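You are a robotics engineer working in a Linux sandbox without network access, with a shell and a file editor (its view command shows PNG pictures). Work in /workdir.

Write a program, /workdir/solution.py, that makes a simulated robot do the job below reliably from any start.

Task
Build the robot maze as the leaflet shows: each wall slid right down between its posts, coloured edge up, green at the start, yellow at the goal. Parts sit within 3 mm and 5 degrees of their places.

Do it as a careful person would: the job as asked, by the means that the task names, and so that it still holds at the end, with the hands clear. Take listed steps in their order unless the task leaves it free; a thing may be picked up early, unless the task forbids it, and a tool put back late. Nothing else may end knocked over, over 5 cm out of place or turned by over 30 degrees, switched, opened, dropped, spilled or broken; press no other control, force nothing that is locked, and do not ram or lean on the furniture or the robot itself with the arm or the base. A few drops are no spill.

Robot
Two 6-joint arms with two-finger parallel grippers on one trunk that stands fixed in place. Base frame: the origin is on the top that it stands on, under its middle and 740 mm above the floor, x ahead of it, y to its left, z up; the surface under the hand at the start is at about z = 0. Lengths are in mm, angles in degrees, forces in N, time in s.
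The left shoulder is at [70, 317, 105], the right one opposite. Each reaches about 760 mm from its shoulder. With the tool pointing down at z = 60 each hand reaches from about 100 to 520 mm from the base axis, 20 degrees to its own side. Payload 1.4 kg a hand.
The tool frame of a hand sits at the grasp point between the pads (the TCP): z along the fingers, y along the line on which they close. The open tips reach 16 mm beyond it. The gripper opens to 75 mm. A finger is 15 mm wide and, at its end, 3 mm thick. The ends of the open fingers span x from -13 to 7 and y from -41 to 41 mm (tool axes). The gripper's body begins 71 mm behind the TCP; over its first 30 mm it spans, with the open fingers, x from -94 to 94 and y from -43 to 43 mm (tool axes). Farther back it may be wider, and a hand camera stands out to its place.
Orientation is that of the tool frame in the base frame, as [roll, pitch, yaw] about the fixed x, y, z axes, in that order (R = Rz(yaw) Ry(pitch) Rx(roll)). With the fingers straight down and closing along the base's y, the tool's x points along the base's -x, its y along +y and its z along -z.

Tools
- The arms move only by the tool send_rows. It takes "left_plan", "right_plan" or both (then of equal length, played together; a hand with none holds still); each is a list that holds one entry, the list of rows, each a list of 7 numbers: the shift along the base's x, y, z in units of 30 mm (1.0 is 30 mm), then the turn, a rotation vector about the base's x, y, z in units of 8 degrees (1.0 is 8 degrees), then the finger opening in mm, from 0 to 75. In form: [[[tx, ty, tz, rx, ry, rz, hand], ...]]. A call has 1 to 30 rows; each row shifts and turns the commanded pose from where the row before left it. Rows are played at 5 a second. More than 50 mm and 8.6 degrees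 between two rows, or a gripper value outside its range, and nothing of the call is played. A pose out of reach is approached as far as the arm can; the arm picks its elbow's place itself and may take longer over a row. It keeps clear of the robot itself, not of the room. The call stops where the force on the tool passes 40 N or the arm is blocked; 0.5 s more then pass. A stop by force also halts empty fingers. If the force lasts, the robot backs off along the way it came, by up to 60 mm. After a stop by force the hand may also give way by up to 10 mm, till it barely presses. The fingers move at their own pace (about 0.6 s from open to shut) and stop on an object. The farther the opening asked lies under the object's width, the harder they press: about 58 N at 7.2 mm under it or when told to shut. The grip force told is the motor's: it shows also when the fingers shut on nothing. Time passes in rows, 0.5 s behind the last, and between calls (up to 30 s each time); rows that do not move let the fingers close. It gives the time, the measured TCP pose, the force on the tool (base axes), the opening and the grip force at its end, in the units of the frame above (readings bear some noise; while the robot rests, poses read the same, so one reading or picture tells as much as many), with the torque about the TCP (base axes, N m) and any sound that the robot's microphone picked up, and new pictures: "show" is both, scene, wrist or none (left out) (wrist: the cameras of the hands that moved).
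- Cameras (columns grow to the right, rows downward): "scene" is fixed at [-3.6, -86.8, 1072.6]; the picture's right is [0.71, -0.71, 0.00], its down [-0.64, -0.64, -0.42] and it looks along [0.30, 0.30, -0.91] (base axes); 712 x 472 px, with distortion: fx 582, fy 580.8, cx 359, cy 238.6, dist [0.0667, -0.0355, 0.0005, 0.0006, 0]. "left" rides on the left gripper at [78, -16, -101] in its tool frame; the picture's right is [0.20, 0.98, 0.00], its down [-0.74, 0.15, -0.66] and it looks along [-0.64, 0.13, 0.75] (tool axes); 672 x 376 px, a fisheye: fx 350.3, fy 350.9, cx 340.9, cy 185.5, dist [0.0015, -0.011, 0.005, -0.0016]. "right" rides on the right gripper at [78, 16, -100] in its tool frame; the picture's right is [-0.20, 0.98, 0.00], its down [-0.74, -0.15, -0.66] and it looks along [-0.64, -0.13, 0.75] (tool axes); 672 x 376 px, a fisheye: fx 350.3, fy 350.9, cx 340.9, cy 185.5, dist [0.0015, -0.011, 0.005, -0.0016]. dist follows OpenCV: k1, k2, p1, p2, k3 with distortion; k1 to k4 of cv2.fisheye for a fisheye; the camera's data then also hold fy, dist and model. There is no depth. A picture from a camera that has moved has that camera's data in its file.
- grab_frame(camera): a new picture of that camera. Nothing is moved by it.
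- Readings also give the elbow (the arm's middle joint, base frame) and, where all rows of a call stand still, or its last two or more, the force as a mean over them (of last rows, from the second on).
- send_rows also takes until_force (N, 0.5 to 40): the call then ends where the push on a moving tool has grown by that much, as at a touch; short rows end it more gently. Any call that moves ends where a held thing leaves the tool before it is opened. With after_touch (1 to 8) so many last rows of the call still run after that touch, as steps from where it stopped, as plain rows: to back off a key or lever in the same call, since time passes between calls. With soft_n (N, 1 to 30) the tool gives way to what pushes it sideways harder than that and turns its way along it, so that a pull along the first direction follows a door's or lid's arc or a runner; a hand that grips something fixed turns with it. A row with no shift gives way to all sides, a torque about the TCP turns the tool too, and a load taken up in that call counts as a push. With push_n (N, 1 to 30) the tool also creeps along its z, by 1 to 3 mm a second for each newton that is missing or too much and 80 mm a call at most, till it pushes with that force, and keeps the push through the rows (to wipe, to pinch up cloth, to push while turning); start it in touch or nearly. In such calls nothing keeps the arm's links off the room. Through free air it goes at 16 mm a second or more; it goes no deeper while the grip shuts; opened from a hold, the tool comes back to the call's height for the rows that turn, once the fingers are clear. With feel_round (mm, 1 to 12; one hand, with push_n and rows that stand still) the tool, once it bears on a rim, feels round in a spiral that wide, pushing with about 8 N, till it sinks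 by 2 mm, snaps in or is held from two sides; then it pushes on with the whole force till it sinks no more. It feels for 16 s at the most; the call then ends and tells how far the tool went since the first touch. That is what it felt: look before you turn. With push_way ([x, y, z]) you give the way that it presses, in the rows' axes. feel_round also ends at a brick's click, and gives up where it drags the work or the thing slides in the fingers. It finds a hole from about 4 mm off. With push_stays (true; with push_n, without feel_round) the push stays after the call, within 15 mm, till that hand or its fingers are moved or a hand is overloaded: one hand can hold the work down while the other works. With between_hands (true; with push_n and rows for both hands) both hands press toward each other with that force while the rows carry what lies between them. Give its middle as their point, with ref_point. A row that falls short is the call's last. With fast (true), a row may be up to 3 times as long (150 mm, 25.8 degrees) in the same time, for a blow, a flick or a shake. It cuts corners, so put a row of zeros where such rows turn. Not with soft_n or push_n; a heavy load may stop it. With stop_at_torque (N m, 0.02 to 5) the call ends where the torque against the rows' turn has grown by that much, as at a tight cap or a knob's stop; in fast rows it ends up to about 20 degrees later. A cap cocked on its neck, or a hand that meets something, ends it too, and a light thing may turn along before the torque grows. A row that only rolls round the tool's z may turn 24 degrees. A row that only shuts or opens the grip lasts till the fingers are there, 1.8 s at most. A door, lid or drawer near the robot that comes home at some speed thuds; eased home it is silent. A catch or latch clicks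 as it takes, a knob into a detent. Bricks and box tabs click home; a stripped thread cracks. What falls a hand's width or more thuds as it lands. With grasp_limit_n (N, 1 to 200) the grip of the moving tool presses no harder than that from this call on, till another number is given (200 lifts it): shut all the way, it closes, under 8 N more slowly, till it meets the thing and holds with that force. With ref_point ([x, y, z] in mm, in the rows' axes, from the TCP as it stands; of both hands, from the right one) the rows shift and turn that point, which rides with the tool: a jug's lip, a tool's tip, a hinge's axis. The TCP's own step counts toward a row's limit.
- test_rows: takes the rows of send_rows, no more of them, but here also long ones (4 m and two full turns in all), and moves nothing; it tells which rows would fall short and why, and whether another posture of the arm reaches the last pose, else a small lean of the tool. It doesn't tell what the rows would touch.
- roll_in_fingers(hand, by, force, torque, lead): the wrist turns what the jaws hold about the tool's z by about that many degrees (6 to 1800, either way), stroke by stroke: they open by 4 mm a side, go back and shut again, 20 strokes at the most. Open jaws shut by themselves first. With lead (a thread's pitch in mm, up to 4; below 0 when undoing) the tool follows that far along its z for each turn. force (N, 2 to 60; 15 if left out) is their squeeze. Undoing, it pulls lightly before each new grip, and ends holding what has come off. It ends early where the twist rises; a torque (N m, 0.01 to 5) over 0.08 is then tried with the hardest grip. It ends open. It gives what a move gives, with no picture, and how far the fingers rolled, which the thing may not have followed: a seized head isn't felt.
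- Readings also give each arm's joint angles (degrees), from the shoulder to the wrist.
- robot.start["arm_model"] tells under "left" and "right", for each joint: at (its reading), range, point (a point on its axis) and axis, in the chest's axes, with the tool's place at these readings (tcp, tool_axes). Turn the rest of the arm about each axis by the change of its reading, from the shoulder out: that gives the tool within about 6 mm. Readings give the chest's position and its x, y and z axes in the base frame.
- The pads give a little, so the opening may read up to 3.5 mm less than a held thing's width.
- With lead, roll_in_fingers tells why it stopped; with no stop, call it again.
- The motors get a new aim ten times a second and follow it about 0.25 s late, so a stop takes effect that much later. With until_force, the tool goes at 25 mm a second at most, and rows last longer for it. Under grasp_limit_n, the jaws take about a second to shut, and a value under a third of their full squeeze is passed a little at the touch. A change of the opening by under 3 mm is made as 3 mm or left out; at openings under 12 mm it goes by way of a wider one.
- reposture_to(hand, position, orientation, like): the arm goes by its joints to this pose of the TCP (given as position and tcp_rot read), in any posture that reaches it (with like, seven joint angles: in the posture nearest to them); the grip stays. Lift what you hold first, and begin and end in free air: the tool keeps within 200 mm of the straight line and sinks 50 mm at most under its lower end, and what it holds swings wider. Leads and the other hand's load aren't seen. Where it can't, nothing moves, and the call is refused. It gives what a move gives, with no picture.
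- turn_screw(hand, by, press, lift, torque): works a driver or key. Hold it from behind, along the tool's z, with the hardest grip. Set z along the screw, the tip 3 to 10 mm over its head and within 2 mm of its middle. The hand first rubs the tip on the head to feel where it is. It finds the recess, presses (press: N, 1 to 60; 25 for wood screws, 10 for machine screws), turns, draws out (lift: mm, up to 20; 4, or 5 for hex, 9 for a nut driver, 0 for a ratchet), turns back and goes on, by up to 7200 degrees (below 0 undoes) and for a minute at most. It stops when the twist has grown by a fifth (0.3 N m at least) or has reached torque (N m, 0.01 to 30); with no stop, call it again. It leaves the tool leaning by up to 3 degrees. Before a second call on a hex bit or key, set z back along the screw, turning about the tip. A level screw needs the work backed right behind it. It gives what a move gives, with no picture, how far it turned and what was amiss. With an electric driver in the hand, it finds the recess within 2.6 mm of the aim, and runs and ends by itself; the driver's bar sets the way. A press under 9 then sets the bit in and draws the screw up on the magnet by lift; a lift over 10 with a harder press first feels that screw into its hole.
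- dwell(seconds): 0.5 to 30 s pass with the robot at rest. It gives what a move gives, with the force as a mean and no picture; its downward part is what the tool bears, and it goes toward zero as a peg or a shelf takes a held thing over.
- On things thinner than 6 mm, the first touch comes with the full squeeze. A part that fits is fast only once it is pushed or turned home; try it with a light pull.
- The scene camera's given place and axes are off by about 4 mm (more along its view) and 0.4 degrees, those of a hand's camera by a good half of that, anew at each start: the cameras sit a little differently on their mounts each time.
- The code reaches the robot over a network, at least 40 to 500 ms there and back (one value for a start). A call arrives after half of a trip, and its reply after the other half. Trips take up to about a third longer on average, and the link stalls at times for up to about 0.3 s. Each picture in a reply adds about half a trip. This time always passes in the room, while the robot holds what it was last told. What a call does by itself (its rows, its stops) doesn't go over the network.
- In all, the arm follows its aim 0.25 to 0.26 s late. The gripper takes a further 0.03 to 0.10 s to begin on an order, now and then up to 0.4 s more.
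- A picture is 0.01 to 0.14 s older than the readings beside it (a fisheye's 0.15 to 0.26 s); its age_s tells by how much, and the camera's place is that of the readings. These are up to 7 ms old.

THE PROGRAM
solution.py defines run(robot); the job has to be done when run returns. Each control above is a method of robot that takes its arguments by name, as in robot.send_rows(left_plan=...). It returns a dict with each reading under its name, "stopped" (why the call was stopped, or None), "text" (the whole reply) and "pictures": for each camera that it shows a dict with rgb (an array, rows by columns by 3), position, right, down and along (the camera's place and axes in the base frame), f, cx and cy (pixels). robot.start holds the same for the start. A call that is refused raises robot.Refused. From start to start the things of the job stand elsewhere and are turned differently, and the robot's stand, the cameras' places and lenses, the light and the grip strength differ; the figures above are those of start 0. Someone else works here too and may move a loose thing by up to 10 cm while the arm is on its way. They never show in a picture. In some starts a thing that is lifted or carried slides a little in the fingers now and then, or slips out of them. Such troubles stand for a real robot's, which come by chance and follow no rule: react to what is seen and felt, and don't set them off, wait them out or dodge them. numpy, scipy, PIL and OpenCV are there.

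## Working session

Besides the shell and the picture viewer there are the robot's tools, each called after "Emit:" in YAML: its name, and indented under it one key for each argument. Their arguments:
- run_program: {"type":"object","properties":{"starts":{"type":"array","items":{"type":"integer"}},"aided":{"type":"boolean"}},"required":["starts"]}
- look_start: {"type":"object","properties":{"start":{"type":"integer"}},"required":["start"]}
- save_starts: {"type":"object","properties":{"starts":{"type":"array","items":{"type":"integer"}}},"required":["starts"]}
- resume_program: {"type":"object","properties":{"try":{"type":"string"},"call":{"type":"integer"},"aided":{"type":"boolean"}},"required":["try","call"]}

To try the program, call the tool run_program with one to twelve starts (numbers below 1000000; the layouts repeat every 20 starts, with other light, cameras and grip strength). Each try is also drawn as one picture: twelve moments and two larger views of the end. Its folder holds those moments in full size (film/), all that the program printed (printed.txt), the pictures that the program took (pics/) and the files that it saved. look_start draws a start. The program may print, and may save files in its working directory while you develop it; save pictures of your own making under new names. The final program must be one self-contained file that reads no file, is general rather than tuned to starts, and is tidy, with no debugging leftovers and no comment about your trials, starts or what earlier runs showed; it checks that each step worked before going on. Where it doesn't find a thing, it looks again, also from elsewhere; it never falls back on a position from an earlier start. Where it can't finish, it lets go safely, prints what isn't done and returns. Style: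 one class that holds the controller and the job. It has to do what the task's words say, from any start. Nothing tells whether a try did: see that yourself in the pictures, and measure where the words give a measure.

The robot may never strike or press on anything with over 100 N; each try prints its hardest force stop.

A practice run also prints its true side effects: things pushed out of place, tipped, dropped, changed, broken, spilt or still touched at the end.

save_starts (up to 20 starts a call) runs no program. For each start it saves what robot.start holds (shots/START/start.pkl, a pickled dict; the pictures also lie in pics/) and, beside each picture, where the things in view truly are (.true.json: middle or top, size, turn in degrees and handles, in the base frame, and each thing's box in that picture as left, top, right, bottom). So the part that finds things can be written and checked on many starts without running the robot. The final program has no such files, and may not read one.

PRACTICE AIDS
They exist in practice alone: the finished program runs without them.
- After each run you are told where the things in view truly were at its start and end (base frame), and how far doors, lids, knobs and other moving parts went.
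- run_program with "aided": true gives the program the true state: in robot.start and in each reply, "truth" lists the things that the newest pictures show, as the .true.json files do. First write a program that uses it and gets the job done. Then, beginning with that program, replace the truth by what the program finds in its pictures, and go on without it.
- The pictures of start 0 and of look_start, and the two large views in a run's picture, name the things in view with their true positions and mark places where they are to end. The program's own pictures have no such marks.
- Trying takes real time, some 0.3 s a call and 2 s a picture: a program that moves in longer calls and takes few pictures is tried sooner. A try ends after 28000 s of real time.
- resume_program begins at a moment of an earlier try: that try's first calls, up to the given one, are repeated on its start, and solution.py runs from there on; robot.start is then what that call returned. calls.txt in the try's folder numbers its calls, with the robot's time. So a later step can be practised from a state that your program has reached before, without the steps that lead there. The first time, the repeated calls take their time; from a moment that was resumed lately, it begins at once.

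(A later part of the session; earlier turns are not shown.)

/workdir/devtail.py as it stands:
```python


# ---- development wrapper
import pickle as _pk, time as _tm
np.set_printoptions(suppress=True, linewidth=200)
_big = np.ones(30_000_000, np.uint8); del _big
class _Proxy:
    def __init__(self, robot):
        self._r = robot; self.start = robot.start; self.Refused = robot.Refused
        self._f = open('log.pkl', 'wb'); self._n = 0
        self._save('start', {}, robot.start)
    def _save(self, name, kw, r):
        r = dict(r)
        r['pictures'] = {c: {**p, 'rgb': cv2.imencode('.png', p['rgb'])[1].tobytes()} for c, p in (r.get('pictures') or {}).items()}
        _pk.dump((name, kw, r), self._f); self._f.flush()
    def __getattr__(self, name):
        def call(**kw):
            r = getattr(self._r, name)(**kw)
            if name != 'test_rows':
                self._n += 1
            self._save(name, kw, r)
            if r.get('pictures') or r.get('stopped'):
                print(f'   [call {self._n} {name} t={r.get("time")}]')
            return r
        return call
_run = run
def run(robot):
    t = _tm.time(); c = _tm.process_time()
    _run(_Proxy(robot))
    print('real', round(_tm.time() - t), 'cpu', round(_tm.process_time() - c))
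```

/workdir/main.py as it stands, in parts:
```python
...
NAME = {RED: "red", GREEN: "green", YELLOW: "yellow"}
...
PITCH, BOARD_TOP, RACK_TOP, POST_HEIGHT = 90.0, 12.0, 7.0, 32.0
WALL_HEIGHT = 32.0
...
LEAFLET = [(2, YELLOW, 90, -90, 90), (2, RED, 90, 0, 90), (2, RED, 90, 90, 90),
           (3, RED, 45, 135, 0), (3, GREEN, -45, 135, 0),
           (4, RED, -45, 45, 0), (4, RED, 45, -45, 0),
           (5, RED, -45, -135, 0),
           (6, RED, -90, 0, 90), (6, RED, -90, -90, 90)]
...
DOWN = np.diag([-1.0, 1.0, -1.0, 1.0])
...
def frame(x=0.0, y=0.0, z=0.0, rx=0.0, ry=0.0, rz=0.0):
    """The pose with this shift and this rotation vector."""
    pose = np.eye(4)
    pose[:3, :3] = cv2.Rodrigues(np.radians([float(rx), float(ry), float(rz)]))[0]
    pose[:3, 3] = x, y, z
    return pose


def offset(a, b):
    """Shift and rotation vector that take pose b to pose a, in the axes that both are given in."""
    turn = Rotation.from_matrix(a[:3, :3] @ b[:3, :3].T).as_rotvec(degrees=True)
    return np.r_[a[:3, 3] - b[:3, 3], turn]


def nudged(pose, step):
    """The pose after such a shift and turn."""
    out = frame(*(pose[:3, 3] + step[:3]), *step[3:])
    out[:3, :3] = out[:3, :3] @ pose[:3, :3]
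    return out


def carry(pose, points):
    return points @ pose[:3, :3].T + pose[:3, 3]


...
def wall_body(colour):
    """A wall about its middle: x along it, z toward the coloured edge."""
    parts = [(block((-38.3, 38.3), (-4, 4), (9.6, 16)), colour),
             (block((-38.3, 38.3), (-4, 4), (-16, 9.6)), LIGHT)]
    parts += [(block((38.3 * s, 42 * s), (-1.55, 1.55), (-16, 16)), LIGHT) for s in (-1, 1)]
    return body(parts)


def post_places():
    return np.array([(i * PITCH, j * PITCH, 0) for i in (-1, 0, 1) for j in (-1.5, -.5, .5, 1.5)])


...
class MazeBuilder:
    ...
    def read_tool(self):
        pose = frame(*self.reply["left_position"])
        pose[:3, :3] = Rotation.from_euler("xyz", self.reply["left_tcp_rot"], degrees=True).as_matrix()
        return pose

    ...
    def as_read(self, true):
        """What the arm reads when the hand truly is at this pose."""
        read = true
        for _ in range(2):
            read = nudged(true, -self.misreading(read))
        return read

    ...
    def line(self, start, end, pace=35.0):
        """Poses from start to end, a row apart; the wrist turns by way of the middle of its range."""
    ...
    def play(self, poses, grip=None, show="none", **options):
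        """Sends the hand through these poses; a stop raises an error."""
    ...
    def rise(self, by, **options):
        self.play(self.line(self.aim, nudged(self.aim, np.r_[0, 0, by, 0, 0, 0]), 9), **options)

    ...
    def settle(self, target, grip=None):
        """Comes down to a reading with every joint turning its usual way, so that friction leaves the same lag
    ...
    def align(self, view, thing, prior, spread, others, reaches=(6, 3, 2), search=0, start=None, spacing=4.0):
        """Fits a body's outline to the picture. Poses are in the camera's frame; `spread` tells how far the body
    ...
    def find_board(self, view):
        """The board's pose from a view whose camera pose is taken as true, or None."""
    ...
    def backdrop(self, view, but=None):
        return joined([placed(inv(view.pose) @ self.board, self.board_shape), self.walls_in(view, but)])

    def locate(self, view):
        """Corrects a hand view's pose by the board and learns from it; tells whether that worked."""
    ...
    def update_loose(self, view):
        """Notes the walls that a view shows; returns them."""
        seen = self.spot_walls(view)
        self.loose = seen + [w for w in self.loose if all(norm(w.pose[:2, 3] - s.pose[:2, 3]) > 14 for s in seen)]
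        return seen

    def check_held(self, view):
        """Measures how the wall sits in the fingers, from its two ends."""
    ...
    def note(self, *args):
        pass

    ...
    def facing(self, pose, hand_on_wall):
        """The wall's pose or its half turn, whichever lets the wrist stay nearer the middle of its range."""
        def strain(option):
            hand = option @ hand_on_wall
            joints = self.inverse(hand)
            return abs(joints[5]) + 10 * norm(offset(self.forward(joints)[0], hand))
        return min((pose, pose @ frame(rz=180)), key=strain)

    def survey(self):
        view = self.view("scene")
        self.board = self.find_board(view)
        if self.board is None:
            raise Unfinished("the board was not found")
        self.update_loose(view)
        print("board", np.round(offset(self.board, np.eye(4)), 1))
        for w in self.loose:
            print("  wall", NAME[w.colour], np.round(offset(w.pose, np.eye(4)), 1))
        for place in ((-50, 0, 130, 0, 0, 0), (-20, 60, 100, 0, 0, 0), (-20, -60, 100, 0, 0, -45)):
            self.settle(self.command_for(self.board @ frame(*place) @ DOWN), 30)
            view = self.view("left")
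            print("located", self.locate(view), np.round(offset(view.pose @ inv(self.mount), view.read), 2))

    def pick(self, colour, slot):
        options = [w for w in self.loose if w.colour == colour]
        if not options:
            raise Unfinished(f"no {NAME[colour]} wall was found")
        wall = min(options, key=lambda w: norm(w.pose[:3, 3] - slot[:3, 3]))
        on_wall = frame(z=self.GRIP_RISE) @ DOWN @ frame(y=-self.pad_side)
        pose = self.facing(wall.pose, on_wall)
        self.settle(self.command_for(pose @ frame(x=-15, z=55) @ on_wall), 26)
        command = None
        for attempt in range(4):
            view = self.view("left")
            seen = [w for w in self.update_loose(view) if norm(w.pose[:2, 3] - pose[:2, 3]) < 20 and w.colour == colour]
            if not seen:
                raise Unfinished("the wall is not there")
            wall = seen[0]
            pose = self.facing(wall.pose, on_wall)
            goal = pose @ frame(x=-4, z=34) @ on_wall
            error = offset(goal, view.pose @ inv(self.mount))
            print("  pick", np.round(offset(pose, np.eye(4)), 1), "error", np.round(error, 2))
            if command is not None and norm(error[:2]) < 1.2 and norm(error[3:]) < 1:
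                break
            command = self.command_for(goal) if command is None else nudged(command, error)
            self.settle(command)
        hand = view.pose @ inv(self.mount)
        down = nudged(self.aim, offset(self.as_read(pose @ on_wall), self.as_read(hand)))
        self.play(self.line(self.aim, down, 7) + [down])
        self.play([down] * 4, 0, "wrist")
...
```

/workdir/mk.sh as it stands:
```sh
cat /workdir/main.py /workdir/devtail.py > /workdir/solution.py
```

View /workdir/tmp/a.png

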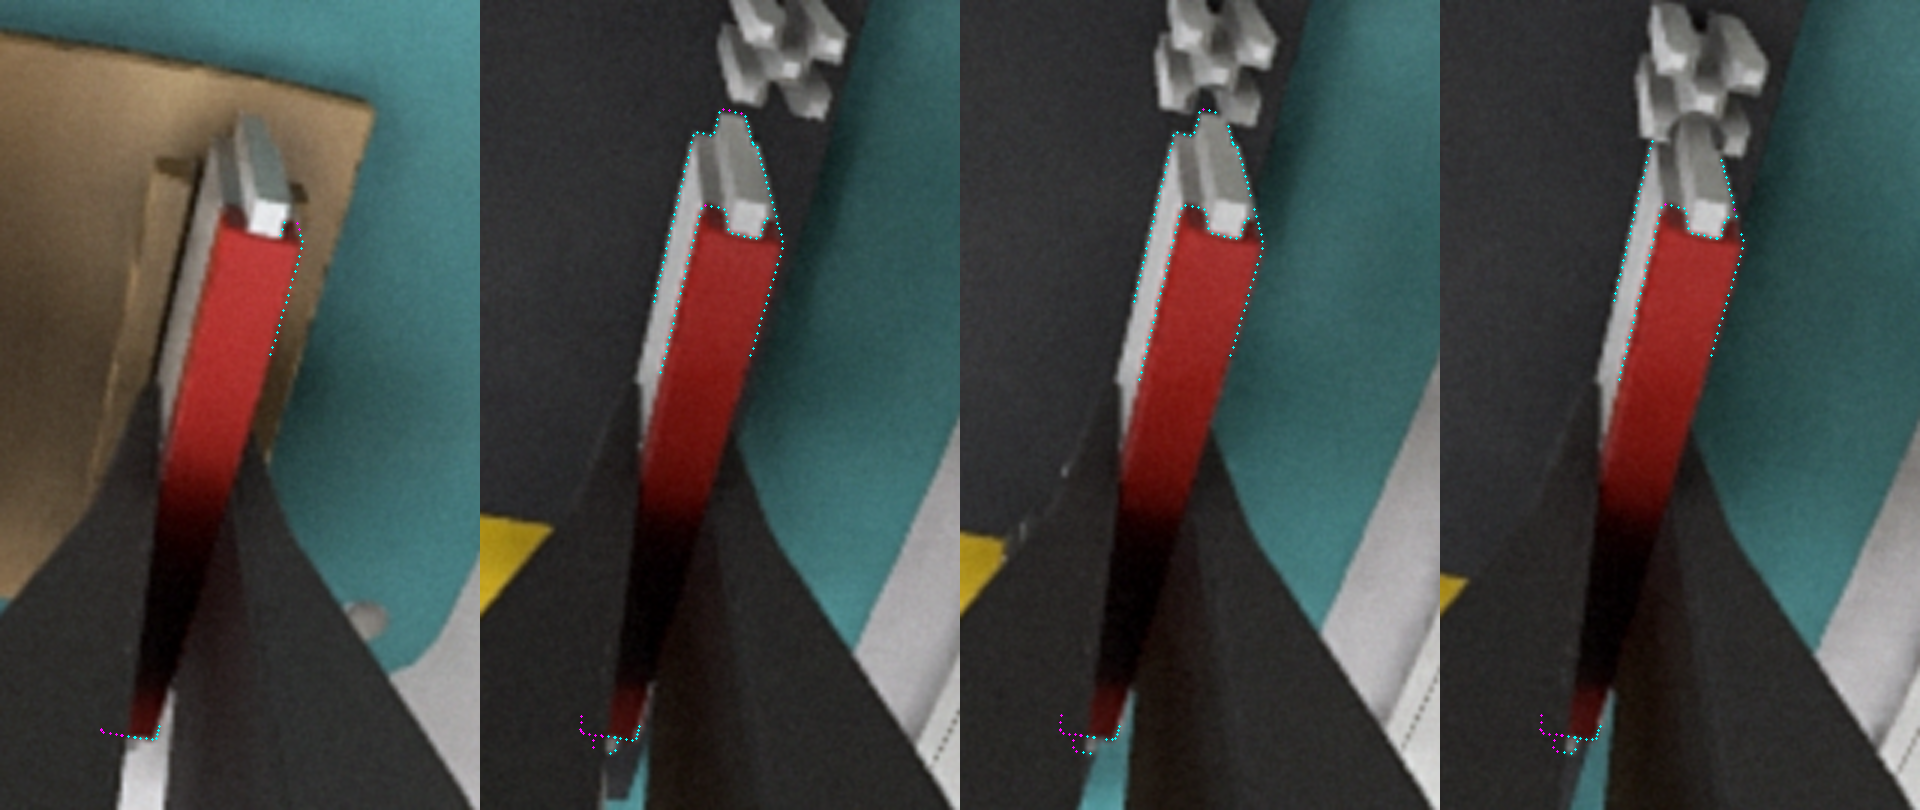

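```bash
cd /workdir && python - <<'E'
s=open('main.py').read()
a=s.index("    def survey(self)")
s=s[:a]+'''    def survey(self):
        view = self.view("scene")
        self.board = self.find_board(view)
        if self.board is None:
            raise RuntimeError("the board was not found")
        self.update_loose(view)
        print("board", np.round(offset(self.board, np.eye(4)), 1))
        for w in self.loose:
            print("  wall", NAME[w.colour], np.round(offset(w.pose, np.eye(4)), 1))
        for place in ((-50, 0, 130, 0, 0, 0), (-20, 60, 100, 0, 0, 0), (-20, -60, 100, 0, 0, -45)):
            self.settle(self.as_read(self.board @ frame(*place) @ DOWN), 30)
            view = self.view("left")
            print("located", self.locate(view), np.round(offset(view.pose @ inv(self.mount), view.read), 2))

    def find(self, colour, slot):
        """The loose wall of this colour that is nearest to its place; looks round if none is known of."""
        for x, y, turn in [(None,) * 3, (-40, 220, 45), (-40, -220, -45), (-50, 0, 0), (70, 220, 30), (70, -220, -30)]:
            if x is not None:
                self.settle(self.as_read(self.board @ frame(x, y, 125, rz=turn) @ DOWN), 60)
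                for camera in ("left", "scene"):
                    self.update_loose(self.view(camera))
            options = [w for w in self.loose if w.colour == colour]
            if options:
                return min(options, key=lambda w: norm(w.pose[:3, 3] - slot[:3, 3]))
        raise RuntimeError(f"no {NAME[colour]} wall was found")

    def room_beside(self, wall):
        """How far from a wall's middle plane the nearest thing stands, where the fingers go down."""
        points = [carry(self.board, post_places() + [x, y, 0]) for x in (-6, 6) for y in (-6, 6)]
        rim = np.array([(x, y, 0) for x in np.linspace(-42, 42, 15) for y in (-4, 4)])
        points += [carry(w.pose, rim) for w in [*self.loose, *self.built.values()] if w is not wall]
        points = carry(inv(wall.pose), np.concatenate(points))
        return np.abs(points[np.abs(points[:, 0]) < 24, 1]).min(initial=100)

    def refit(self, view, wall):
        """Measures a standing wall anew in a hand view; tells whether it is still there."""
        fit = self.align(view, wall_body(wall.colour), inv(view.pose) @ wall.pose, (4, 4, 3, .4, .4, 3),
                         self.backdrop(view, wall), (6, 3, 2), 10, spacing=3.0)
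        self.note("refit", view, fit)
        print("  refit", np.round(offset(view.pose @ fit.pose, np.eye(4)), 1), round(fit.share, 2), fit.count, np.round(fit.doubt, 2))
        if fit.share > .6:
            wall.pose = view.pose @ fit.pose
        return fit.share > .6

    def pick(self, wall):
        """Takes a standing wall by the middle of its faces and lifts it."""
        on_wall = frame(z=self.GRIP_RISE) @ DOWN @ frame(y=-self.pad_side)
        self.settle(self.as_read(self.facing(wall.pose, on_wall) @ frame(x=-10, z=55) @ on_wall), 34)
        view = self.view("left")
        self.loose = [w for w in self.loose if w is not wall]
        seen = [w for w in self.update_loose(view) if w.colour == wall.colour and norm(w.pose[:2, 3] - wall.pose[:2, 3]) < 20]
        if not seen:
            self.update_loose(self.view("scene"))
            raise RuntimeError("the wall is no longer there")
        wall = seen[0]
        wall.pose = self.facing(wall.pose, on_wall)
        opening = np.clip(2 * (self.room_beside(wall) - 11), 16, 26)
        print("  pick", NAME[wall.colour], np.round(offset(wall.pose, np.eye(4)), 1), "room", self.room_beside(wall))
        error = offset(wall.pose @ frame(z=26) @ on_wall, view.pose @ inv(self.mount))
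        for _ in range(5):
            self.settle(nudged(self.aim, error), opening)
            view = self.view("left")
            if not self.refit(view, wall):
                raise RuntimeError("the wall is no longer there")
            error = offset(wall.pose @ frame(z=26) @ on_wall, view.pose @ inv(self.mount))
            print("  error", np.round(error, 2))
            along, across, _ = np.abs(error[:3] @ wall.pose[:3, :3])
            if along < 2.5 and across < (opening - 8) / 9 and norm(error[3:]) < 1.5:
                break
        read = self.read_tool()
        down = nudged(read, offset(self.as_read(wall.pose @ on_wall), self.as_read(view.pose @ inv(self.mount))))
        self.play(self.line(self.aim, down, 6) + [down])
        short = self.read_tool()[2, 3] - down[2, 3]
        print("  down", np.round(offset(self.read_tool(), down), 2))
        if short > 6:
            raise RuntimeError("the fingers did not get down beside the wall")
        if short > 2:
            self.rise(-short)
        self.play([self.aim] * 4, 0, "wrist")
        print("  grip", self.reply["left_opening"], self.reply["left_gripper_force"])
        if not self.holding():
            raise RuntimeError("the fingers did not close on the wall")
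        self.loose = [w for w in self.loose if w is not wall]
        self.held = SimpleNamespace(colour=wall.colour, pose=inv(self.hand()) @ wall.pose)
        print("  expect", np.round(offset(self.held.pose, DOWN), 2))
        self.held.pose = frame(self.held.pose[0, 3], self.pad_side, self.held.pose[2, 3]) @ DOWN
        self.rise(45, show="wrist")
        self.check_held(self.view("left"))

    def holding(self):
        return self.grip == 0 and 5.5 < self.reply["left_opening"] < 9

    def gauge(self, slot):
        """The hand's true pose, and where the lower corners of the held wall are in the frame of its slot."""
        view = self.view("left")
        if not self.holding():
            raise RuntimeError("the wall has left the fingers")
        if not (self.locate(view) and self.check_held(view)):
            raise RuntimeError("the board or the held wall could not be made out")
        hand = view.pose @ inv(self.mount)
        pose = inv(slot) @ hand @ self.held.pose
        corners = np.array([(-42, 0, -16), (42, 0, -16)])
        print("  gauge", np.round(offset(pose, np.eye(4)), 2), self.reply["left_force"])
        return hand, carry(pose, corners) - corners, norm(offset(pose, np.eye(4))[3:])

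    def insert(self, slot):
        """Lines the held wall up over its posts and slides it down to the board."""
        slot = self.facing(slot, inv(self.held.pose))
        target = self.as_read(slot @ frame(z=POST_HEIGHT + 18) @ inv(self.held.pose))
        for attempt in range(10):
            self.settle(target)
            hand, miss, lean = self.gauge(slot)
            if attempt and np.abs(miss[:, :2]).max() < min(.6 + .15 * attempt, 1.5) and lean < 1.2:
                break
            target = nudged(self.aim, offset(slot @ frame(z=POST_HEIGHT + 5) @ inv(self.held.pose), hand))
        else:
            raise RuntimeError("the wall could not be lined up")
        down = nudged(self.aim, offset(self.as_read(slot @ inv(self.held.pose)), self.as_read(hand)))
        way = self.line(self.aim, down, 3.5)
        self.play(way[:-6] + [way[-7]], show="wrist")
        _, miss, _ = self.gauge(slot)
        if miss[:, 2].max() > POST_HEIGHT - 3.5 or np.abs(miss[:, :2]).max() > 2:
            raise RuntimeError("the wall did not enter its grooves")
        self.play(way[-6:])
        for _ in range(3):
            self.play([nudged(self.aim, np.r_[0, 0, -6, 0, 0, 0])] * 2, show="wrist")
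            _, miss, _ = self.gauge(slot)
            if miss[:, 2].mean() < 1.5:
                break
        else:
            raise RuntimeError("the wall did not go right down")
        self.play([down] * 2)
        self.play([down] * 2, 22)
        wall, self.held = SimpleNamespace(colour=self.held.colour, pose=slot), None
        self.rise(45, show="wrist")
        return wall

    def in_place(self, view, wall):
        """Whether a view shows a wall seated in its slot."""
        fit = self.align(view, wall_body(wall.colour), inv(view.pose) @ wall.pose, (3, 3, 4, 1, 3, 3),
                         self.backdrop(view, wall), (5, 3, 2), spacing=3.0)
        miss = offset(inv(wall.pose) @ view.pose @ fit.pose, np.eye(4))
        print("  in place", np.round(miss, 2), round(fit.share, 2), fit.count, np.round(fit.doubt, 2))
        return fit.share > .6 and norm(miss[:3]) < 2.5 and norm(miss[3:]) < 4

    def withdraw(self):
        """Lifts the hand clear after a mishap; it keeps a wall that it still holds."""
        if not (self.held and self.holding()):
            self.held = None
            self.play([self.aim] * 2, max(self.reply["left_opening"] + 6, 20))
        self.rise(np.clip(self.TRAVEL - self.aim[2, 3], 0, 70))

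    def build(self, index):
        _, colour, x, y, turn = LEAFLET[index]
        slot = self.board @ frame(x, y, WALL_HEIGHT / 2, rz=turn)
        for _ in range(4):
            try:
                if self.held is None:
                    self.pick(self.find(colour, slot))
                wall = self.insert(slot)
                view = self.view("left")
                if self.locate(view) and self.in_place(view, wall):
                    self.built[index] = wall
                    return
            except RuntimeError as trouble:
                print("TROUBLE", trouble)
                self.view("scene")
                self.view("left")
                self.withdraw()

    def run(self):
        try:
            self.survey()
            for index in range(len(LEAFLET)):
                print("wall", index, "t", self.reply["time"])
                self.build(index)
            self.rise(30)
        except RuntimeError as reason:
            print("Not done:", reason)
        print("built", sorted(self.built))


def run(robot):
    MazeBuilder(robot).run()
'''
open('main.py','w').write(s)
E
sh mk.sh; python -c "import solution"
```

```text
(no output)
```

Emit:
run_program:
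  starts: [0,2,3,4]

```text
start 0: the program ran to its end; ended at 369 s after 149 calls; force stops 0; side effects: none; picture: runs/006_start0/film.png
truly, at the start (base frame, mm): red-topped wall middle [238.0, 506.0, 23.0], turned -90.0 degrees; red-topped wall middle [284.0, 54.0, 23.0], turned -90.0 degrees; red-topped wall middle [330.0, 506.0, 23.0], turned -90.0 degrees; red-topped wall middle [376.0, 54.0, 23.0], turned -90.0 degrees; yellow-topped wall middle [284.0, 506.0, 23.0], turned -90.0 degrees; green-topped wall middle [330.0, 54.0, 23.0], turned -90.0 degrees; red-topped wall middle [395.0, 473.0, 23.0], turned 98.0 degrees; red-topped wall middle [422.0, 506.0, 23.0], turned -90.0 degrees; red-topped wall middle [238.0, 54.0, 23.0], turned -90.0 degrees; red-topped wall middle [422.0, 54.0, 23.0], turned -90.0 degrees; red scrap tray middle [315.0, -185.0, 13.0], turned -90.0 degrees; new servo middle [275.0, -470.0, 24.0], turned -82.0 degrees; leaflet middle [587.0, -450.0, 133.0], turned -90.0 degrees; burnt servo middle [405.0, -565.0, 24.0], turned -102.0 degrees; scanner head middle [284.0, -565.0, 19.0], turned -75.0 degrees
truly, at the end (base frame, mm): red-topped wall middle [285.0, 325.0, 28.0], turned -180.0 degrees; red-topped wall middle [285.0, 145.0, 28.0], turned 0.0 degrees; red-topped wall middle [375.0, 415.0, 28.0], turned 180.0 degrees; red-topped wall middle [375.0, 235.0, 28.0], turned 0.0 degrees; yellow-topped wall middle [420.0, 190.0, 28.0], turned 90.0 degrees; green-topped wall middle [285.0, 415.0, 28.0], turned 0.0 degrees; red-topped wall middle [420.0, 280.0, 28.0], turned -90.0 degrees; red-topped wall middle [420.0, 370.0, 28.0], turned -90.0 degrees; red-topped wall middle [240.0, 280.0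, 28.0], turned -90.0 degrees; red-topped wall middle [240.0, 190.0, 28.0], turned -90.0 degrees; red scrap tray middle [315.0, -185.0, 13.0], turned -90.0 degrees; new servo middle [275.0, -470.0, 24.0], turned -82.0 degrees; leaflet middle [587.0, -450.0, 133.0], turned -90.0 degrees; burnt servo middle [405.0, -565.0, 24.0], turned -102.0 degrees; scanner head middle [284.0, -565.0, 19.0], turned -75.0 degrees; leaflet middle [593.0, 286.0, 133.0], turned -93.0 degrees
[call 127 send_rows t=322.3]
  held [ 0.51  1.44 13.48  0.6  -0.62  0.18] 0.85 140 [0.32 0.14 0.58 0.18 0.35 0.23] -0.21
  gauge [ 0.22  0.59 36.22 -0.46  0.73  0.05] [-0.1, 1.0, 2.5]
   [call 128 send_rows t=324.4]
  held [ 0.66  1.43 13.37  0.66 -0.43  0.11] 0.82 123 [0.55 0.16 0.82 0.21 0.54 0.25] -0.2
  gauge [ 0.12  0.11 19.65 -0.11  0.71  0.14] [-2.2, 0.2, -0.2]
   [call 130 send_rows t=327.5]
  held [ 0.43  1.52 13.6   0.71 -0.65  0.1 ] 0.85 100 [1.   0.26 1.33 0.28 0.87 0.35] -0.11
  gauge [0.18 0.45 0.36 0.13 0.45 0.07] [0.2, -1.3, 10.0]
   [call 133 send_rows t=331.8]
  in place [-0.1   0.61  0.32 -0.74  0.31  0.06] 0.98 195 [1.31 0.28 2.14 0.29 1.43 0.22]
wall 9 t 331.8
   [call 134 send_rows t=336.6]
  pick red [420.3  47.9  22.9   0.   -0.  -90. ] room 100.0
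   [call 135 send_rows t=339.2]
  refit [419.7  48.2  23.3   0.   -0.  -90. ] 0.94 149 [0.54 0.16 0.9  0.4  0.39 0.15]
  error [-0.47  0.42  0.38 -0.25 -0.05 -0.21]
  down [-0.13  0.02 -2.52  0.34  0.36  0.21]
   [call 137 send_rows t=343.1]
  grip 7.2 58.0
  expect [ 0.05  0.19 11.75 -0.64 -0.44  0.34]
   [call 138 send_rows t=344.8]
  held [ 0.23  1.53 12.04 -0.01 -0.48  0.19] 0.81 93 [1.07 0.29 1.42 0.39 0.88 0.29] -0.29
   [call 139 send_rows t=349.1]
  held [ 0.38  1.33 10.46  0.27 -1.49  0.17] 0.8 136 [0.5  0.27 1.76 0.23 0.58 0.28] -0.32
  gauge [-0.74 -0.31 47.49 -0.68 -1.3   0.13] [1.0, 1.7, 1.2]
   [call 140 send_rows t=351.8]
  held [ 0.42  1.32 10.32  0.31 -1.53  0.14] 0.8 129 [0.52 0.27 1.78 0.24 0.62 0.29] -0.32
  gauge [ 0.12 -0.72 35.02 -0.31  0.28  0.07] [1.8, 0.1, 1.5]
   [call 141 send_rows t=354.7]
  held [ 0.19  1.47 11.5   0.41 -0.96  0.11] 0.84 132 [0.42 0.21 1.17 0.2  0.48 0.28] -0.25
  gauge [-0.2   1.13 38.    0.14  0.3  -0.04] [0.8, 1.1, 1.7]
   [call 142 send_rows t=357.6]
  held [ 0.18  1.44 11.15  0.4  -1.29  0.11] 0.79 130 [0.52 0.27 1.78 0.24 0.61 0.29] -0.28
  gauge [ 0.1  -0.17 37.48  0.03 -0.44 -0.01] [0.7, 0.6, 1.4]
   [call 143 send_rows t=359.7]
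  held [ 0.34  1.53 11.74  0.49 -0.51 -0.04] 0.8 113 [0.58 0.2  0.95 0.21 0.6  0.31] -0.22
  gauge [ 0.16 -0.35 19.22 -0.05  0.54  0.1 ] [-0.4, 2.7, 1.4]
   [call 145 send_rows t=362.8]
  held [ 0.17  1.6  11.86  0.54 -0.69 -0.07] 0.84 102 [1.   0.25 1.3  0.28 0.86 0.34] -0.11
  gauge [ 0.09 -0.1   0.26  0.12  0.96  0.14] [0.3, -0.6, 10.8]
   [call 148 send_rows t=367.6]
  in place [-0.33 -0.13  0.89 -0.61  0.39  0.07] 1.0 203 [1.29 0.27 2.11 0.29 1.43 0.21]
built [0, 1, 2, 3, 4, 5, 6, 7, 8, 9]
real 309 cpu 29

start 2: the program ran to its end; ended at 432 s after 176 calls; force stops 0; side effects: none; picture: runs/006_start2/film.png
truly, at the start (base frame, mm): red-topped wall middle [238.0, 506.0, 23.0], turned -90.0 degrees; red-topped wall middle [284.0, 54.0, 23.0], turned -90.0 degrees; red-topped wall middle [330.0, 506.0, 23.0], turned -90.0 degrees; red-topped wall middle [376.0, 54.0, 23.0], turned -90.0 degrees; yellow-topped wall middle [284.0, 506.0, 23.0], turned -90.0 degrees; green-topped wall middle [330.0, 54.0, 23.0], turned -90.0 degrees; red-topped wall middle [376.0, 506.0, 23.0], turned -90.0 degrees; red-topped wall middle [422.0, 506.0, 23.0], turned -90.0 degrees; red-topped wall middle [238.0, 54.0, 23.0], turned -90.0 degrees; red-topped wall middle [422.0, 54.0, 23.0], turned -90.0 degrees; red scrap tray middle [315.0, -185.0, 13.0], turned -90.0 degrees; new servo middle [275.0, -470.0, 24.0], turned -82.0 degrees; leaflet middle [587.0, -450.0, 133.0], turned -90.0 degrees; burnt servo middle [405.0, -565.0, 24.0], turned -102.0 degrees; scanner head middle [284.0, -565.0, 19.0], turned -75.0 degrees
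truly, at the end (base frame, mm): red-topped wall middle [285.0, 415.0, 28.0], turned -180.0 degrees; red-topped wall middle [285.0, 325.0, 28.0], turned 0.0 degrees; red-topped wall middle [240.0, 190.0, 28.0], turned 90.0 degrees; red-topped wall middle [375.0, 235.0, 28.0], turned 0.0 degrees; yellow-topped wall middle [420.0, 190.0, 28.0], turned 90.0 degrees; green-topped wall middle [330.0, 54.0, 23.0], turned -90.0 degrees; red-topped wall middle [420.0, 370.0, 28.0], turned -90.0 degrees; red-topped wall middle [420.0, 280.0, 28.0], turned 90.0 degrees; red-topped wall middle [285.0, 145.0, 28.0], turned 0.0 degrees; red-topped wall middle [240.0, 280.0, 28.0], turned -90.0 degrees; red scrap tray middle [315.0, -185.0, 13.0], turned -90.0 degrees; new servo middle [275.0, -470.0, 24.0], turned -82.0 degrees; leaflet middle [587.0, -450.0, 133.0], turned -90.0 degrees; burnt servo middle [405.0, -565.0, 24.0], turned -102.0 degrees; scanner head middle [284.0, -565.0, 19.0], turned -75.0 degrees; leaflet middle [622.0, 336.0, 133.0], turned -91.0 degrees
call 152 send_rows t=375.6]
  held [ 1.03  0.69 13.41  0.02 -0.7   0.29] 0.92 104 [0.85 0.22 1.18 0.39 0.76 0.25] -0.11
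   [call 153 send_rows t=380.6]
  held [ 1.03  0.65 13.31  0.19 -0.83  0.3 ] 0.88 149 [0.27 0.13 0.58 0.17 0.32 0.22] -0.06
  gauge [-4.7   8.44 48.2  -0.03 -0.04  0.21] [-0.1, 1.3, 1.2]
   [call 154 send_rows t=383.6]
  held [ 1.08  0.69 13.38  0.2  -0.73  0.25] 0.87 149 [0.27 0.14 0.57 0.17 0.31 0.25] -0.1
  gauge [ 0.55  0.53 37.02  0.21  0.19 -0.14] [-0.4, 1.2, 1.5]
   [call 155 send_rows t=385.8]
  held [ 1.23  0.71 13.15  0.23 -0.58  0.12] 0.88 134 [0.46 0.14 0.72 0.19 0.48 0.25] -0.07
  gauge [ 0.05 -0.28 20.59  0.04  0.36 -0.06] [-0.2, 1.1, 1.6]
   [call 157 send_rows t=389.0]
  held [ 1.09  0.75 13.36  0.27 -0.72  0.14] 0.85 102 [1.02 0.24 1.37 0.28 0.9  0.32] 0.02
  gauge [ 0.26  0.16  0.21 -0.28  0.27 -0.07] [0.0, -0.1, 8.9]
   [call 160 send_rows t=393.2]
  in place [-0.15  0.16  0.91 -0.29  0.22  0.07] 1.0 191 [1.29 0.21 2.14 0.28 1.45 0.17]
wall 9 t 393.2
   [call 161 send_rows t=399.8]
   [call 162 grab_frame t=None]
   [call 163 send_rows t=404.4]
  pick red [379.2 412.5  25.1   0.   -0.    0.1] room 100.0
   [call 164 send_rows t=407.1]
  refit [376.7 412.   28.5  -0.3  -0.1   0.2] 1.0 206 [0.49 0.1  0.82 0.18 0.38 0.11]
  error [-2.5   0.44  3.37 -0.26 -0.12  0.2 ]
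  down [ 1.38 -0.78  1.11  0.27  0.01  0.11]
   [call 166 send_rows t=410.6]
  grip 7.4 55.9
  expect [ 0.99  0.26 13.9   0.26 -0.04  0.05]
   [call 167 send_rows t=412.5]
  held [ 1.36  0.69 13.75  0.07 -0.    0.17] 0.92 130 [0.47 0.14 0.74 0.19 0.48 0.24] -0.24
   [call 168 send_rows t=418.0]
  held [ 0.95  0.73 14.17  0.1  -0.38  0.26] 0.89 146 [0.27 0.16 0.63 0.17 0.31 0.27] -0.1
  gauge [ 1.72 -0.69 49.52 -0.09 -0.39 -0.06] [0.8, 1.9, 1.3]
   [call 169 send_rows t=420.8]
  held [ 1.02  0.72 14.09  0.09 -0.33  0.22] 0.88 140 [0.29 0.16 0.63 0.18 0.32 0.27] -0.1
  gauge [-0.25  0.39 37.32  0.24 -0.    0.18] [1.1, 1.1, 1.5]
   [call 170 send_rows t=423.0]
  held [ 1.29  0.71 13.83  0.09 -0.01  0.1 ] 0.85 121 [0.48 0.16 0.75 0.19 0.49 0.3 ] -0.12
  gauge [ 0.33 -0.25 20.68  0.27  0.39  0.29] [0.3, 1.7, 1.9]
   [call 172 send_rows t=426.2]
  held [ 1.08  0.77 14.04  0.1  -0.22  0.1 ] 0.88 104 [1.   0.23 1.32 0.27 0.85 0.32] -0.02
  gauge [ 0.37  0.   -0.11  0.33  0.5   0.23] [0.0, -0.2, 8.6]
   [call 175 send_rows t=430.4]
  in place [-0.35 -0.21  1.25 -0.24  0.46  0.4 ] 1.0 199 [1.3  0.23 2.1  0.28 1.4  0.18]
built [0, 1, 2, 4, 5, 6, 7, 8, 9]
real 374 cpu 30

start 3: the program ran to its end; ended at 449 s after 177 calls; force stops 0; side effects: none; picture: runs/006_start3/film.png
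truly, at the start (base frame, mm): red-topped wall middle [188.0, 506.0, 23.0], turned -90.0 degrees; red-topped wall middle [234.0, 54.0, 23.0], turned -90.0 degrees; red-topped wall middle [280.0, 506.0, 23.0], turned -90.0 degrees; red-topped wall middle [326.0, 54.0, 23.0], turned -90.0 degrees; yellow-topped wall middle [234.0, 506.0, 23.0], turned -90.0 degrees; green-topped wall middle [280.0, 54.0, 23.0], turned -90.0 degrees; red-topped wall middle [326.0, 506.0, 23.0], turned -90.0 degrees; red-topped wall middle [372.0, 506.0, 23.0], turned -90.0 degrees; red-topped wall middle [188.0, 54.0, 23.0], turned -90.0 degrees; red-topped wall middle [372.0, 54.0, 23.0], turned -90.0 degrees; leaflet middle [537.0, -450.0, 133.0], turned -90.0 degrees; red scrap tray middle [265.0, -185.0, 13.0], turned -90.0 degrees; new servo middle [225.0, -470.0, 24.0], turned -82.0 degrees; burnt servo middle [355.0, -565.0, 24.0], turned -102.0 degrees; scanner head middle [234.0, -565.0, 19.0], turned -75.0 degrees
truly, at the end (base frame, mm): red-topped wall middle [190.0, 280.0, 28.0], turned 90.0 degrees; red-topped wall middle [235.0, 145.0, 28.0], turned 0.0 degrees; red-topped wall middle [235.0, 325.0, 28.0], turned -180.0 degrees; red-topped wall middle [325.0, 235.0, 28.0], turned 0.0 degrees; yellow-topped wall middle [370.0, 280.0, 28.0], turned 90.0 degrees; green-topped wall middle [235.0, 415.0, 28.0], turned 0.0 degrees; red-topped wall middle [325.0, 415.0, 28.0], turned -180.0 degrees; red-topped wall middle [370.0, 370.0, 28.0], turned -90.0 degrees; red-topped wall middle [190.0, 190.0, 28.0], turned -90.0 degrees; red-topped wall middle [372.0, 54.0, 23.0], turned -90.0 degrees; leaflet middle [537.0, -450.0, 133.0], turned -90.0 degrees; red scrap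 tray middle [265.0, -185.0, 13.0], turned -90.0 degrees; new servo middle [225.0, -470.0, 24.0], turned -82.0 degrees; burnt servo middle [355.0, -565.0, 24.0], turned -102.0 degrees; scanner head middle [234.0, -565.0, 19.0], turned -75.0 degrees; leaflet middle [564.0, 297.0, 133.0], turned -88.0 degrees
call 155 send_rows t=400.6]
  held [-0.01 -0.17 14.28  0.07 -0.71  0.21] 0.86 139 [0.29 0.16 0.68 0.17 0.32 0.27] -0.17
  gauge [ 0.5   1.34 35.74  0.27  0.21  0.1 ] [0.5, 0.2, 2.0]
   [call 156 send_rows t=403.7]
  held [-0.03 -0.18 14.21  0.12 -0.81  0.23] 0.82 133 [0.33 0.18 0.94 0.19 0.37 0.29] -0.17
  gauge [-0.55 -0.8  36.94 -0.04 -0.06  0.03] [-0.1, 1.1, 1.7]
   [call 157 send_rows t=406.1]
  held [ 0.23 -0.17 14.03  0.21 -0.43  0.06] 0.81 118 [0.52 0.18 0.93 0.21 0.58 0.32] -0.15
  gauge [ 0.38  0.22 20.2  -0.16  0.44  0.16] [0.0, 0.5, 1.3]
   [call 159 send_rows t=409.7]
  held [ 0.41 -0.18 13.86  0.32 -0.67  0.08] 0.81 87 [1.2  0.28 2.11 0.29 2.29 0.38] -0.1
  gauge [-0.25  0.48  0.22 -0.82  0.56  0.06] [0.9, -0.5, 10.1]
   [call 162 send_rows t=414.4]
  in place [-0.21  0.4   0.55 -0.62  0.24  0.11] 0.99 185 [1.35 0.23 2.22 0.29 1.47 0.19]
wall 9 t 414.4
   [call 163 send_rows t=418.9]
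  pick red [185.9  51.1  24.2  -0.   -0.  -90.2] room 100.0
   [call 164 send_rows t=421.8]
  refit [185.6  51.1  24.7  -0.   -0.1 -90.2] 0.98 153 [0.53 0.15 0.88 0.39 0.38 0.13]
  error [-0.61 -0.99 -1.98  0.52  0.04  0.01]
  down [-0.52 -1.33  0.68  0.09 -0.07 -0.11]
   [call 166 send_rows t=425.7]
  grip 7.4 49.9
  expect [ 1.63 -0.62 13.89 -0.01 -0.11 -0.13]
   [call 167 send_rows t=427.6]
  held [ 0.73 -0.07 14.7  -0.02 -0.53  0.2 ] 0.83 90 [0.87 0.25 1.25 0.39 0.82 0.29] -0.29
   [call 168 send_rows t=431.7]
  held [ 1.02 -0.29 13.12  0.13 -1.22  0.26] 0.85 144 [0.47 0.23 1.7  0.21 0.52 0.27] -0.34
  gauge [-0.58 -2.47 50.13 -0.18 -0.6   0.11] [2.3, 1.2, 0.8]
   [call 169 send_rows t=434.6]
  held [ 1.13 -0.35 12.78  0.14 -1.3   0.27] 0.83 134 [0.49 0.23 1.73 0.22 0.54 0.27] -0.39
  gauge [-0.77  0.57 37.29  0.21 -0.33 -0.04] [1.9, 0.3, 1.7]
   [call 170 send_rows t=436.9]
  held [ 1.1  -0.29 13.25  0.27 -0.93  0.19] 0.81 115 [0.66 0.33 2.7  0.29 1.44 0.32] -0.26
  gauge [-0.35 -0.15 20.68 -0.17  0.23  0.08] [-2.2, 2.1, -0.1]
   [call 172 send_rows t=440.5]
  held [ 0.89 -0.26 13.22  0.4  -1.53  0.13] 0.8 99 [1.13 0.27 2.06 0.27 2.26 0.36] -0.16
  gauge [-0.21 -0.4   1.93 -0.13  0.44  0.08] [0.4, 1.5, 8.9]
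   [call 173 send_rows t=442.1]
  held [ 0.97 -0.25 13.85  0.42 -2.25  0.09] 0.82 92 [1.17 0.28 2.15 0.28 2.33 0.37] -0.22
  gauge [-0.89 -0.38  0.48 -0.14 -0.06  0.08] [-0.4, 1.3, 15.1]
   [call 176 send_rows t=446.9]
  in place [-1.13 -0.44  0.85 -0.21  0.53 -0.06] 1.0 171 [1.33 0.24 2.2  0.29 1.5  0.21]
built [1, 2, 3, 4, 5, 6, 7, 8, 9]
real 386 cpu 32

start 4: the program ran to its end; ended at 351 s after 148 calls; force stops 0; side effects: none; picture: runs/006_start4/film.png
truly, at the start (base frame, mm): red-topped wall middle [238.0, 506.0, 23.0], turned -90.0 degrees; red-topped wall middle [284.0, 54.0, 23.0], turned -90.0 degrees; red-topped wall middle [330.0, 506.0, 23.0], turned -90.0 degrees; red-topped wall middle [376.0, 54.0, 23.0], turned -90.0 degrees; yellow-topped wall middle [284.0, 506.0, 23.0], turned -90.0 degrees; green-topped wall middle [330.0, 54.0, 23.0], turned -90.0 degrees; red-topped wall middle [376.0, 506.0, 23.0], turned -90.0 degrees; red-topped wall middle [422.0, 506.0, 23.0], turned -90.0 degrees; red-topped wall middle [238.0, 54.0, 23.0], turned -90.0 degrees; red-topped wall middle [422.0, 54.0, 23.0], turned -90.0 degrees; red scrap tray middle [315.0, -185.0, 13.0], turned -90.0 degrees; new servo middle [275.0, -470.0, 24.0], turned -82.0 degrees; leaflet middle [587.0, -450.0, 133.0], turned -90.0 degrees; burnt servo middle [405.0, -565.0, 24.0], turned -102.0 degrees; scanner head middle [284.0, -565.0, 19.0], turned -75.0 degrees
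truly, at the end (base frame, mm): red-topped wall middle [240.0, 280.0, 28.0], turned 90.0 degrees; red-topped wall middle [285.0, 145.0, 28.0], turned 0.0 degrees; red-topped wall middle [285.0, 325.0, 28.0], turned -180.0 degrees; red-topped wall middle [375.0, 235.0, 28.0], turned 0.0 degrees; yellow-topped wall middle [420.0, 190.0, 28.0], turned 90.0 degrees; green-topped wall middle [285.0, 415.0, 28.0], turned 0.0 degrees; red-topped wall middle [375.0, 415.0, 28.0], turned -180.0 degrees; red-topped wall middle [420.0, 370.0, 28.0], turned -90.0 degrees; red-topped wall middle [240.0, 190.0, 28.0], turned -90.0 degrees; red-topped wall middle [420.0, 280.0, 28.0], turned -90.0 degrees; red scrap tray middle [315.0, -185.0, 13.0], turned -90.0 degrees; new servo middle [275.0, -470.0, 24.0], turned -82.0 degrees; leaflet middle [587.0, -450.0, 133.0], turned -90.0 degrees; burnt servo middle [405.0, -565.0, 24.0], turned -102.0 degrees; scanner head middle [284.0, -565.0, 19.0], turned -75.0 degrees; leaflet middle [606.0, 233.0, 133.0], turned -91.0 degrees
all 126 send_rows t=307.7]
  held [-0.41  0.1  15.19 -0.32 -0.81 -0.03] 0.97 148 [0.26 0.12 0.55 0.17 0.29 0.2 ] -0.05
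  gauge [ 0.41 -0.1  48.66  1.15  0.01  0.3 ] [1.0, 1.5, 0.5]
   [call 127 send_rows t=310.4]
  held [-0.23  0.06 14.95 -0.38 -0.68 -0.05] 0.92 150 [0.25 0.11 0.46 0.17 0.29 0.17] -0.08
  gauge [ 0.38  0.74 37.23  0.27  0.04  0.03] [1.2, 1.4, 2.0]
   [call 128 send_rows t=313.3]
  held [-0.3   0.07 15.04 -0.33 -0.69 -0.05] 0.92 151 [0.25 0.11 0.45 0.16 0.28 0.17] -0.05
  gauge [ 0.83  0.16 36.7  -0.07  0.02 -0.14] [0.0, 1.1, 1.2]
   [call 129 send_rows t=315.5]
  held [ 0.01 -0.01 14.7  -0.3  -0.4  -0.08] 0.88 128 [0.46 0.12 0.67 0.19 0.45 0.19] -0.09
  gauge [ 0.46 -0.28 20.39 -0.12  0.3  -0.12] [1.0, -0.6, 1.5]
   [call 131 send_rows t=318.4]
  held [ 0.05 -0.05 14.56 -0.3  -0.45 -0.02] 0.88 97 [1.04 0.22 1.37 0.27 0.88 0.3 ] -0.08
  gauge [ 0.06 -0.29  0.24 -0.09  0.27 -0.2 ] [-0.6, -0.6, 9.0]
   [call 134 send_rows t=322.4]
  in place [ 0.23 -0.21  0.59 -0.28 -0.09 -0.08] 0.99 179 [1.29 0.21 2.13 0.27 1.42 0.18]
wall 9 t 322.4
   [call 135 send_rows t=326.7]
  pick red [229.5  55.3  21.9   0.    0.  -89.9] room 100.0
   [call 136 send_rows t=329.4]
  refit [229.   57.3  24.6  -0.1  -0.1 -90. ] 1.0 163 [0.45 0.15 0.77 0.4  0.38 0.12]
  error [-0.51  1.92  2.47 -0.49  0.1  -0.25]
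  down [-0.   -0.94  0.78  0.   -0.28  0.35]
   [call 138 send_rows t=332.7]
  grip 7.5 50.9
  expect [ 1.   -0.04 14.46  0.51  0.26  0.32]
   [call 139 send_rows t=334.3]
  held [ 0.86 -0.06 16.35 -0.02 -1.13  0.07] 0.91 96 [0.85 0.23 1.21 0.39 0.79 0.26] -0.23
   [call 140 send_rows t=338.0]
  held [ 0.75  0.02 16.55 -0.07 -1.14  0.07] 0.88 142 [0.24 0.15 0.51 0.17 0.29 0.27] -0.1
  gauge [-0.18  0.95 48.55 -0.1  -0.03  0.1 ] [0.5, 1.2, 1.1]
   [call 141 send_rows t=340.6]
  held [ 0.83 -0.02 16.4  -0.11 -1.08  0.09] 0.91 143 [0.27 0.13 0.53 0.17 0.31 0.23] -0.12
  gauge [ 0.33 -0.3  37.11  0.12  0.02 -0.06] [1.1, 0.6, 1.8]
   [call 142 send_rows t=342.6]
  held [ 1.04 -0.03 16.23 -0.09 -0.79 -0.  ] 0.91 130 [0.46 0.15 0.71 0.19 0.48 0.26] -0.1
  gauge [ 0.16 -0.38 20.68  0.08  0.31  0.08] [0.5, 0.1, 2.2]
   [call 144 send_rows t=345.5]
  held [ 0.9  -0.04 16.27 -0.11 -1.06  0.1 ] 0.91 108 [0.99 0.22 1.37 0.26 0.9  0.29] -0.06
  gauge [ 0.34 -0.31  0.12  0.07  0.25 -0.04] [1.8, -0.2, 8.0]
   [call 147 send_rows t=349.6]
  in place [-0.32 -0.28  0.86 -0.17  0.17  0.22] 1.0 191 [1.27 0.23 2.14 0.27 1.46 0.18]
built [0, 1, 2, 3, 4, 5, 6, 7, 8, 9]
real 294 cpu 27
```

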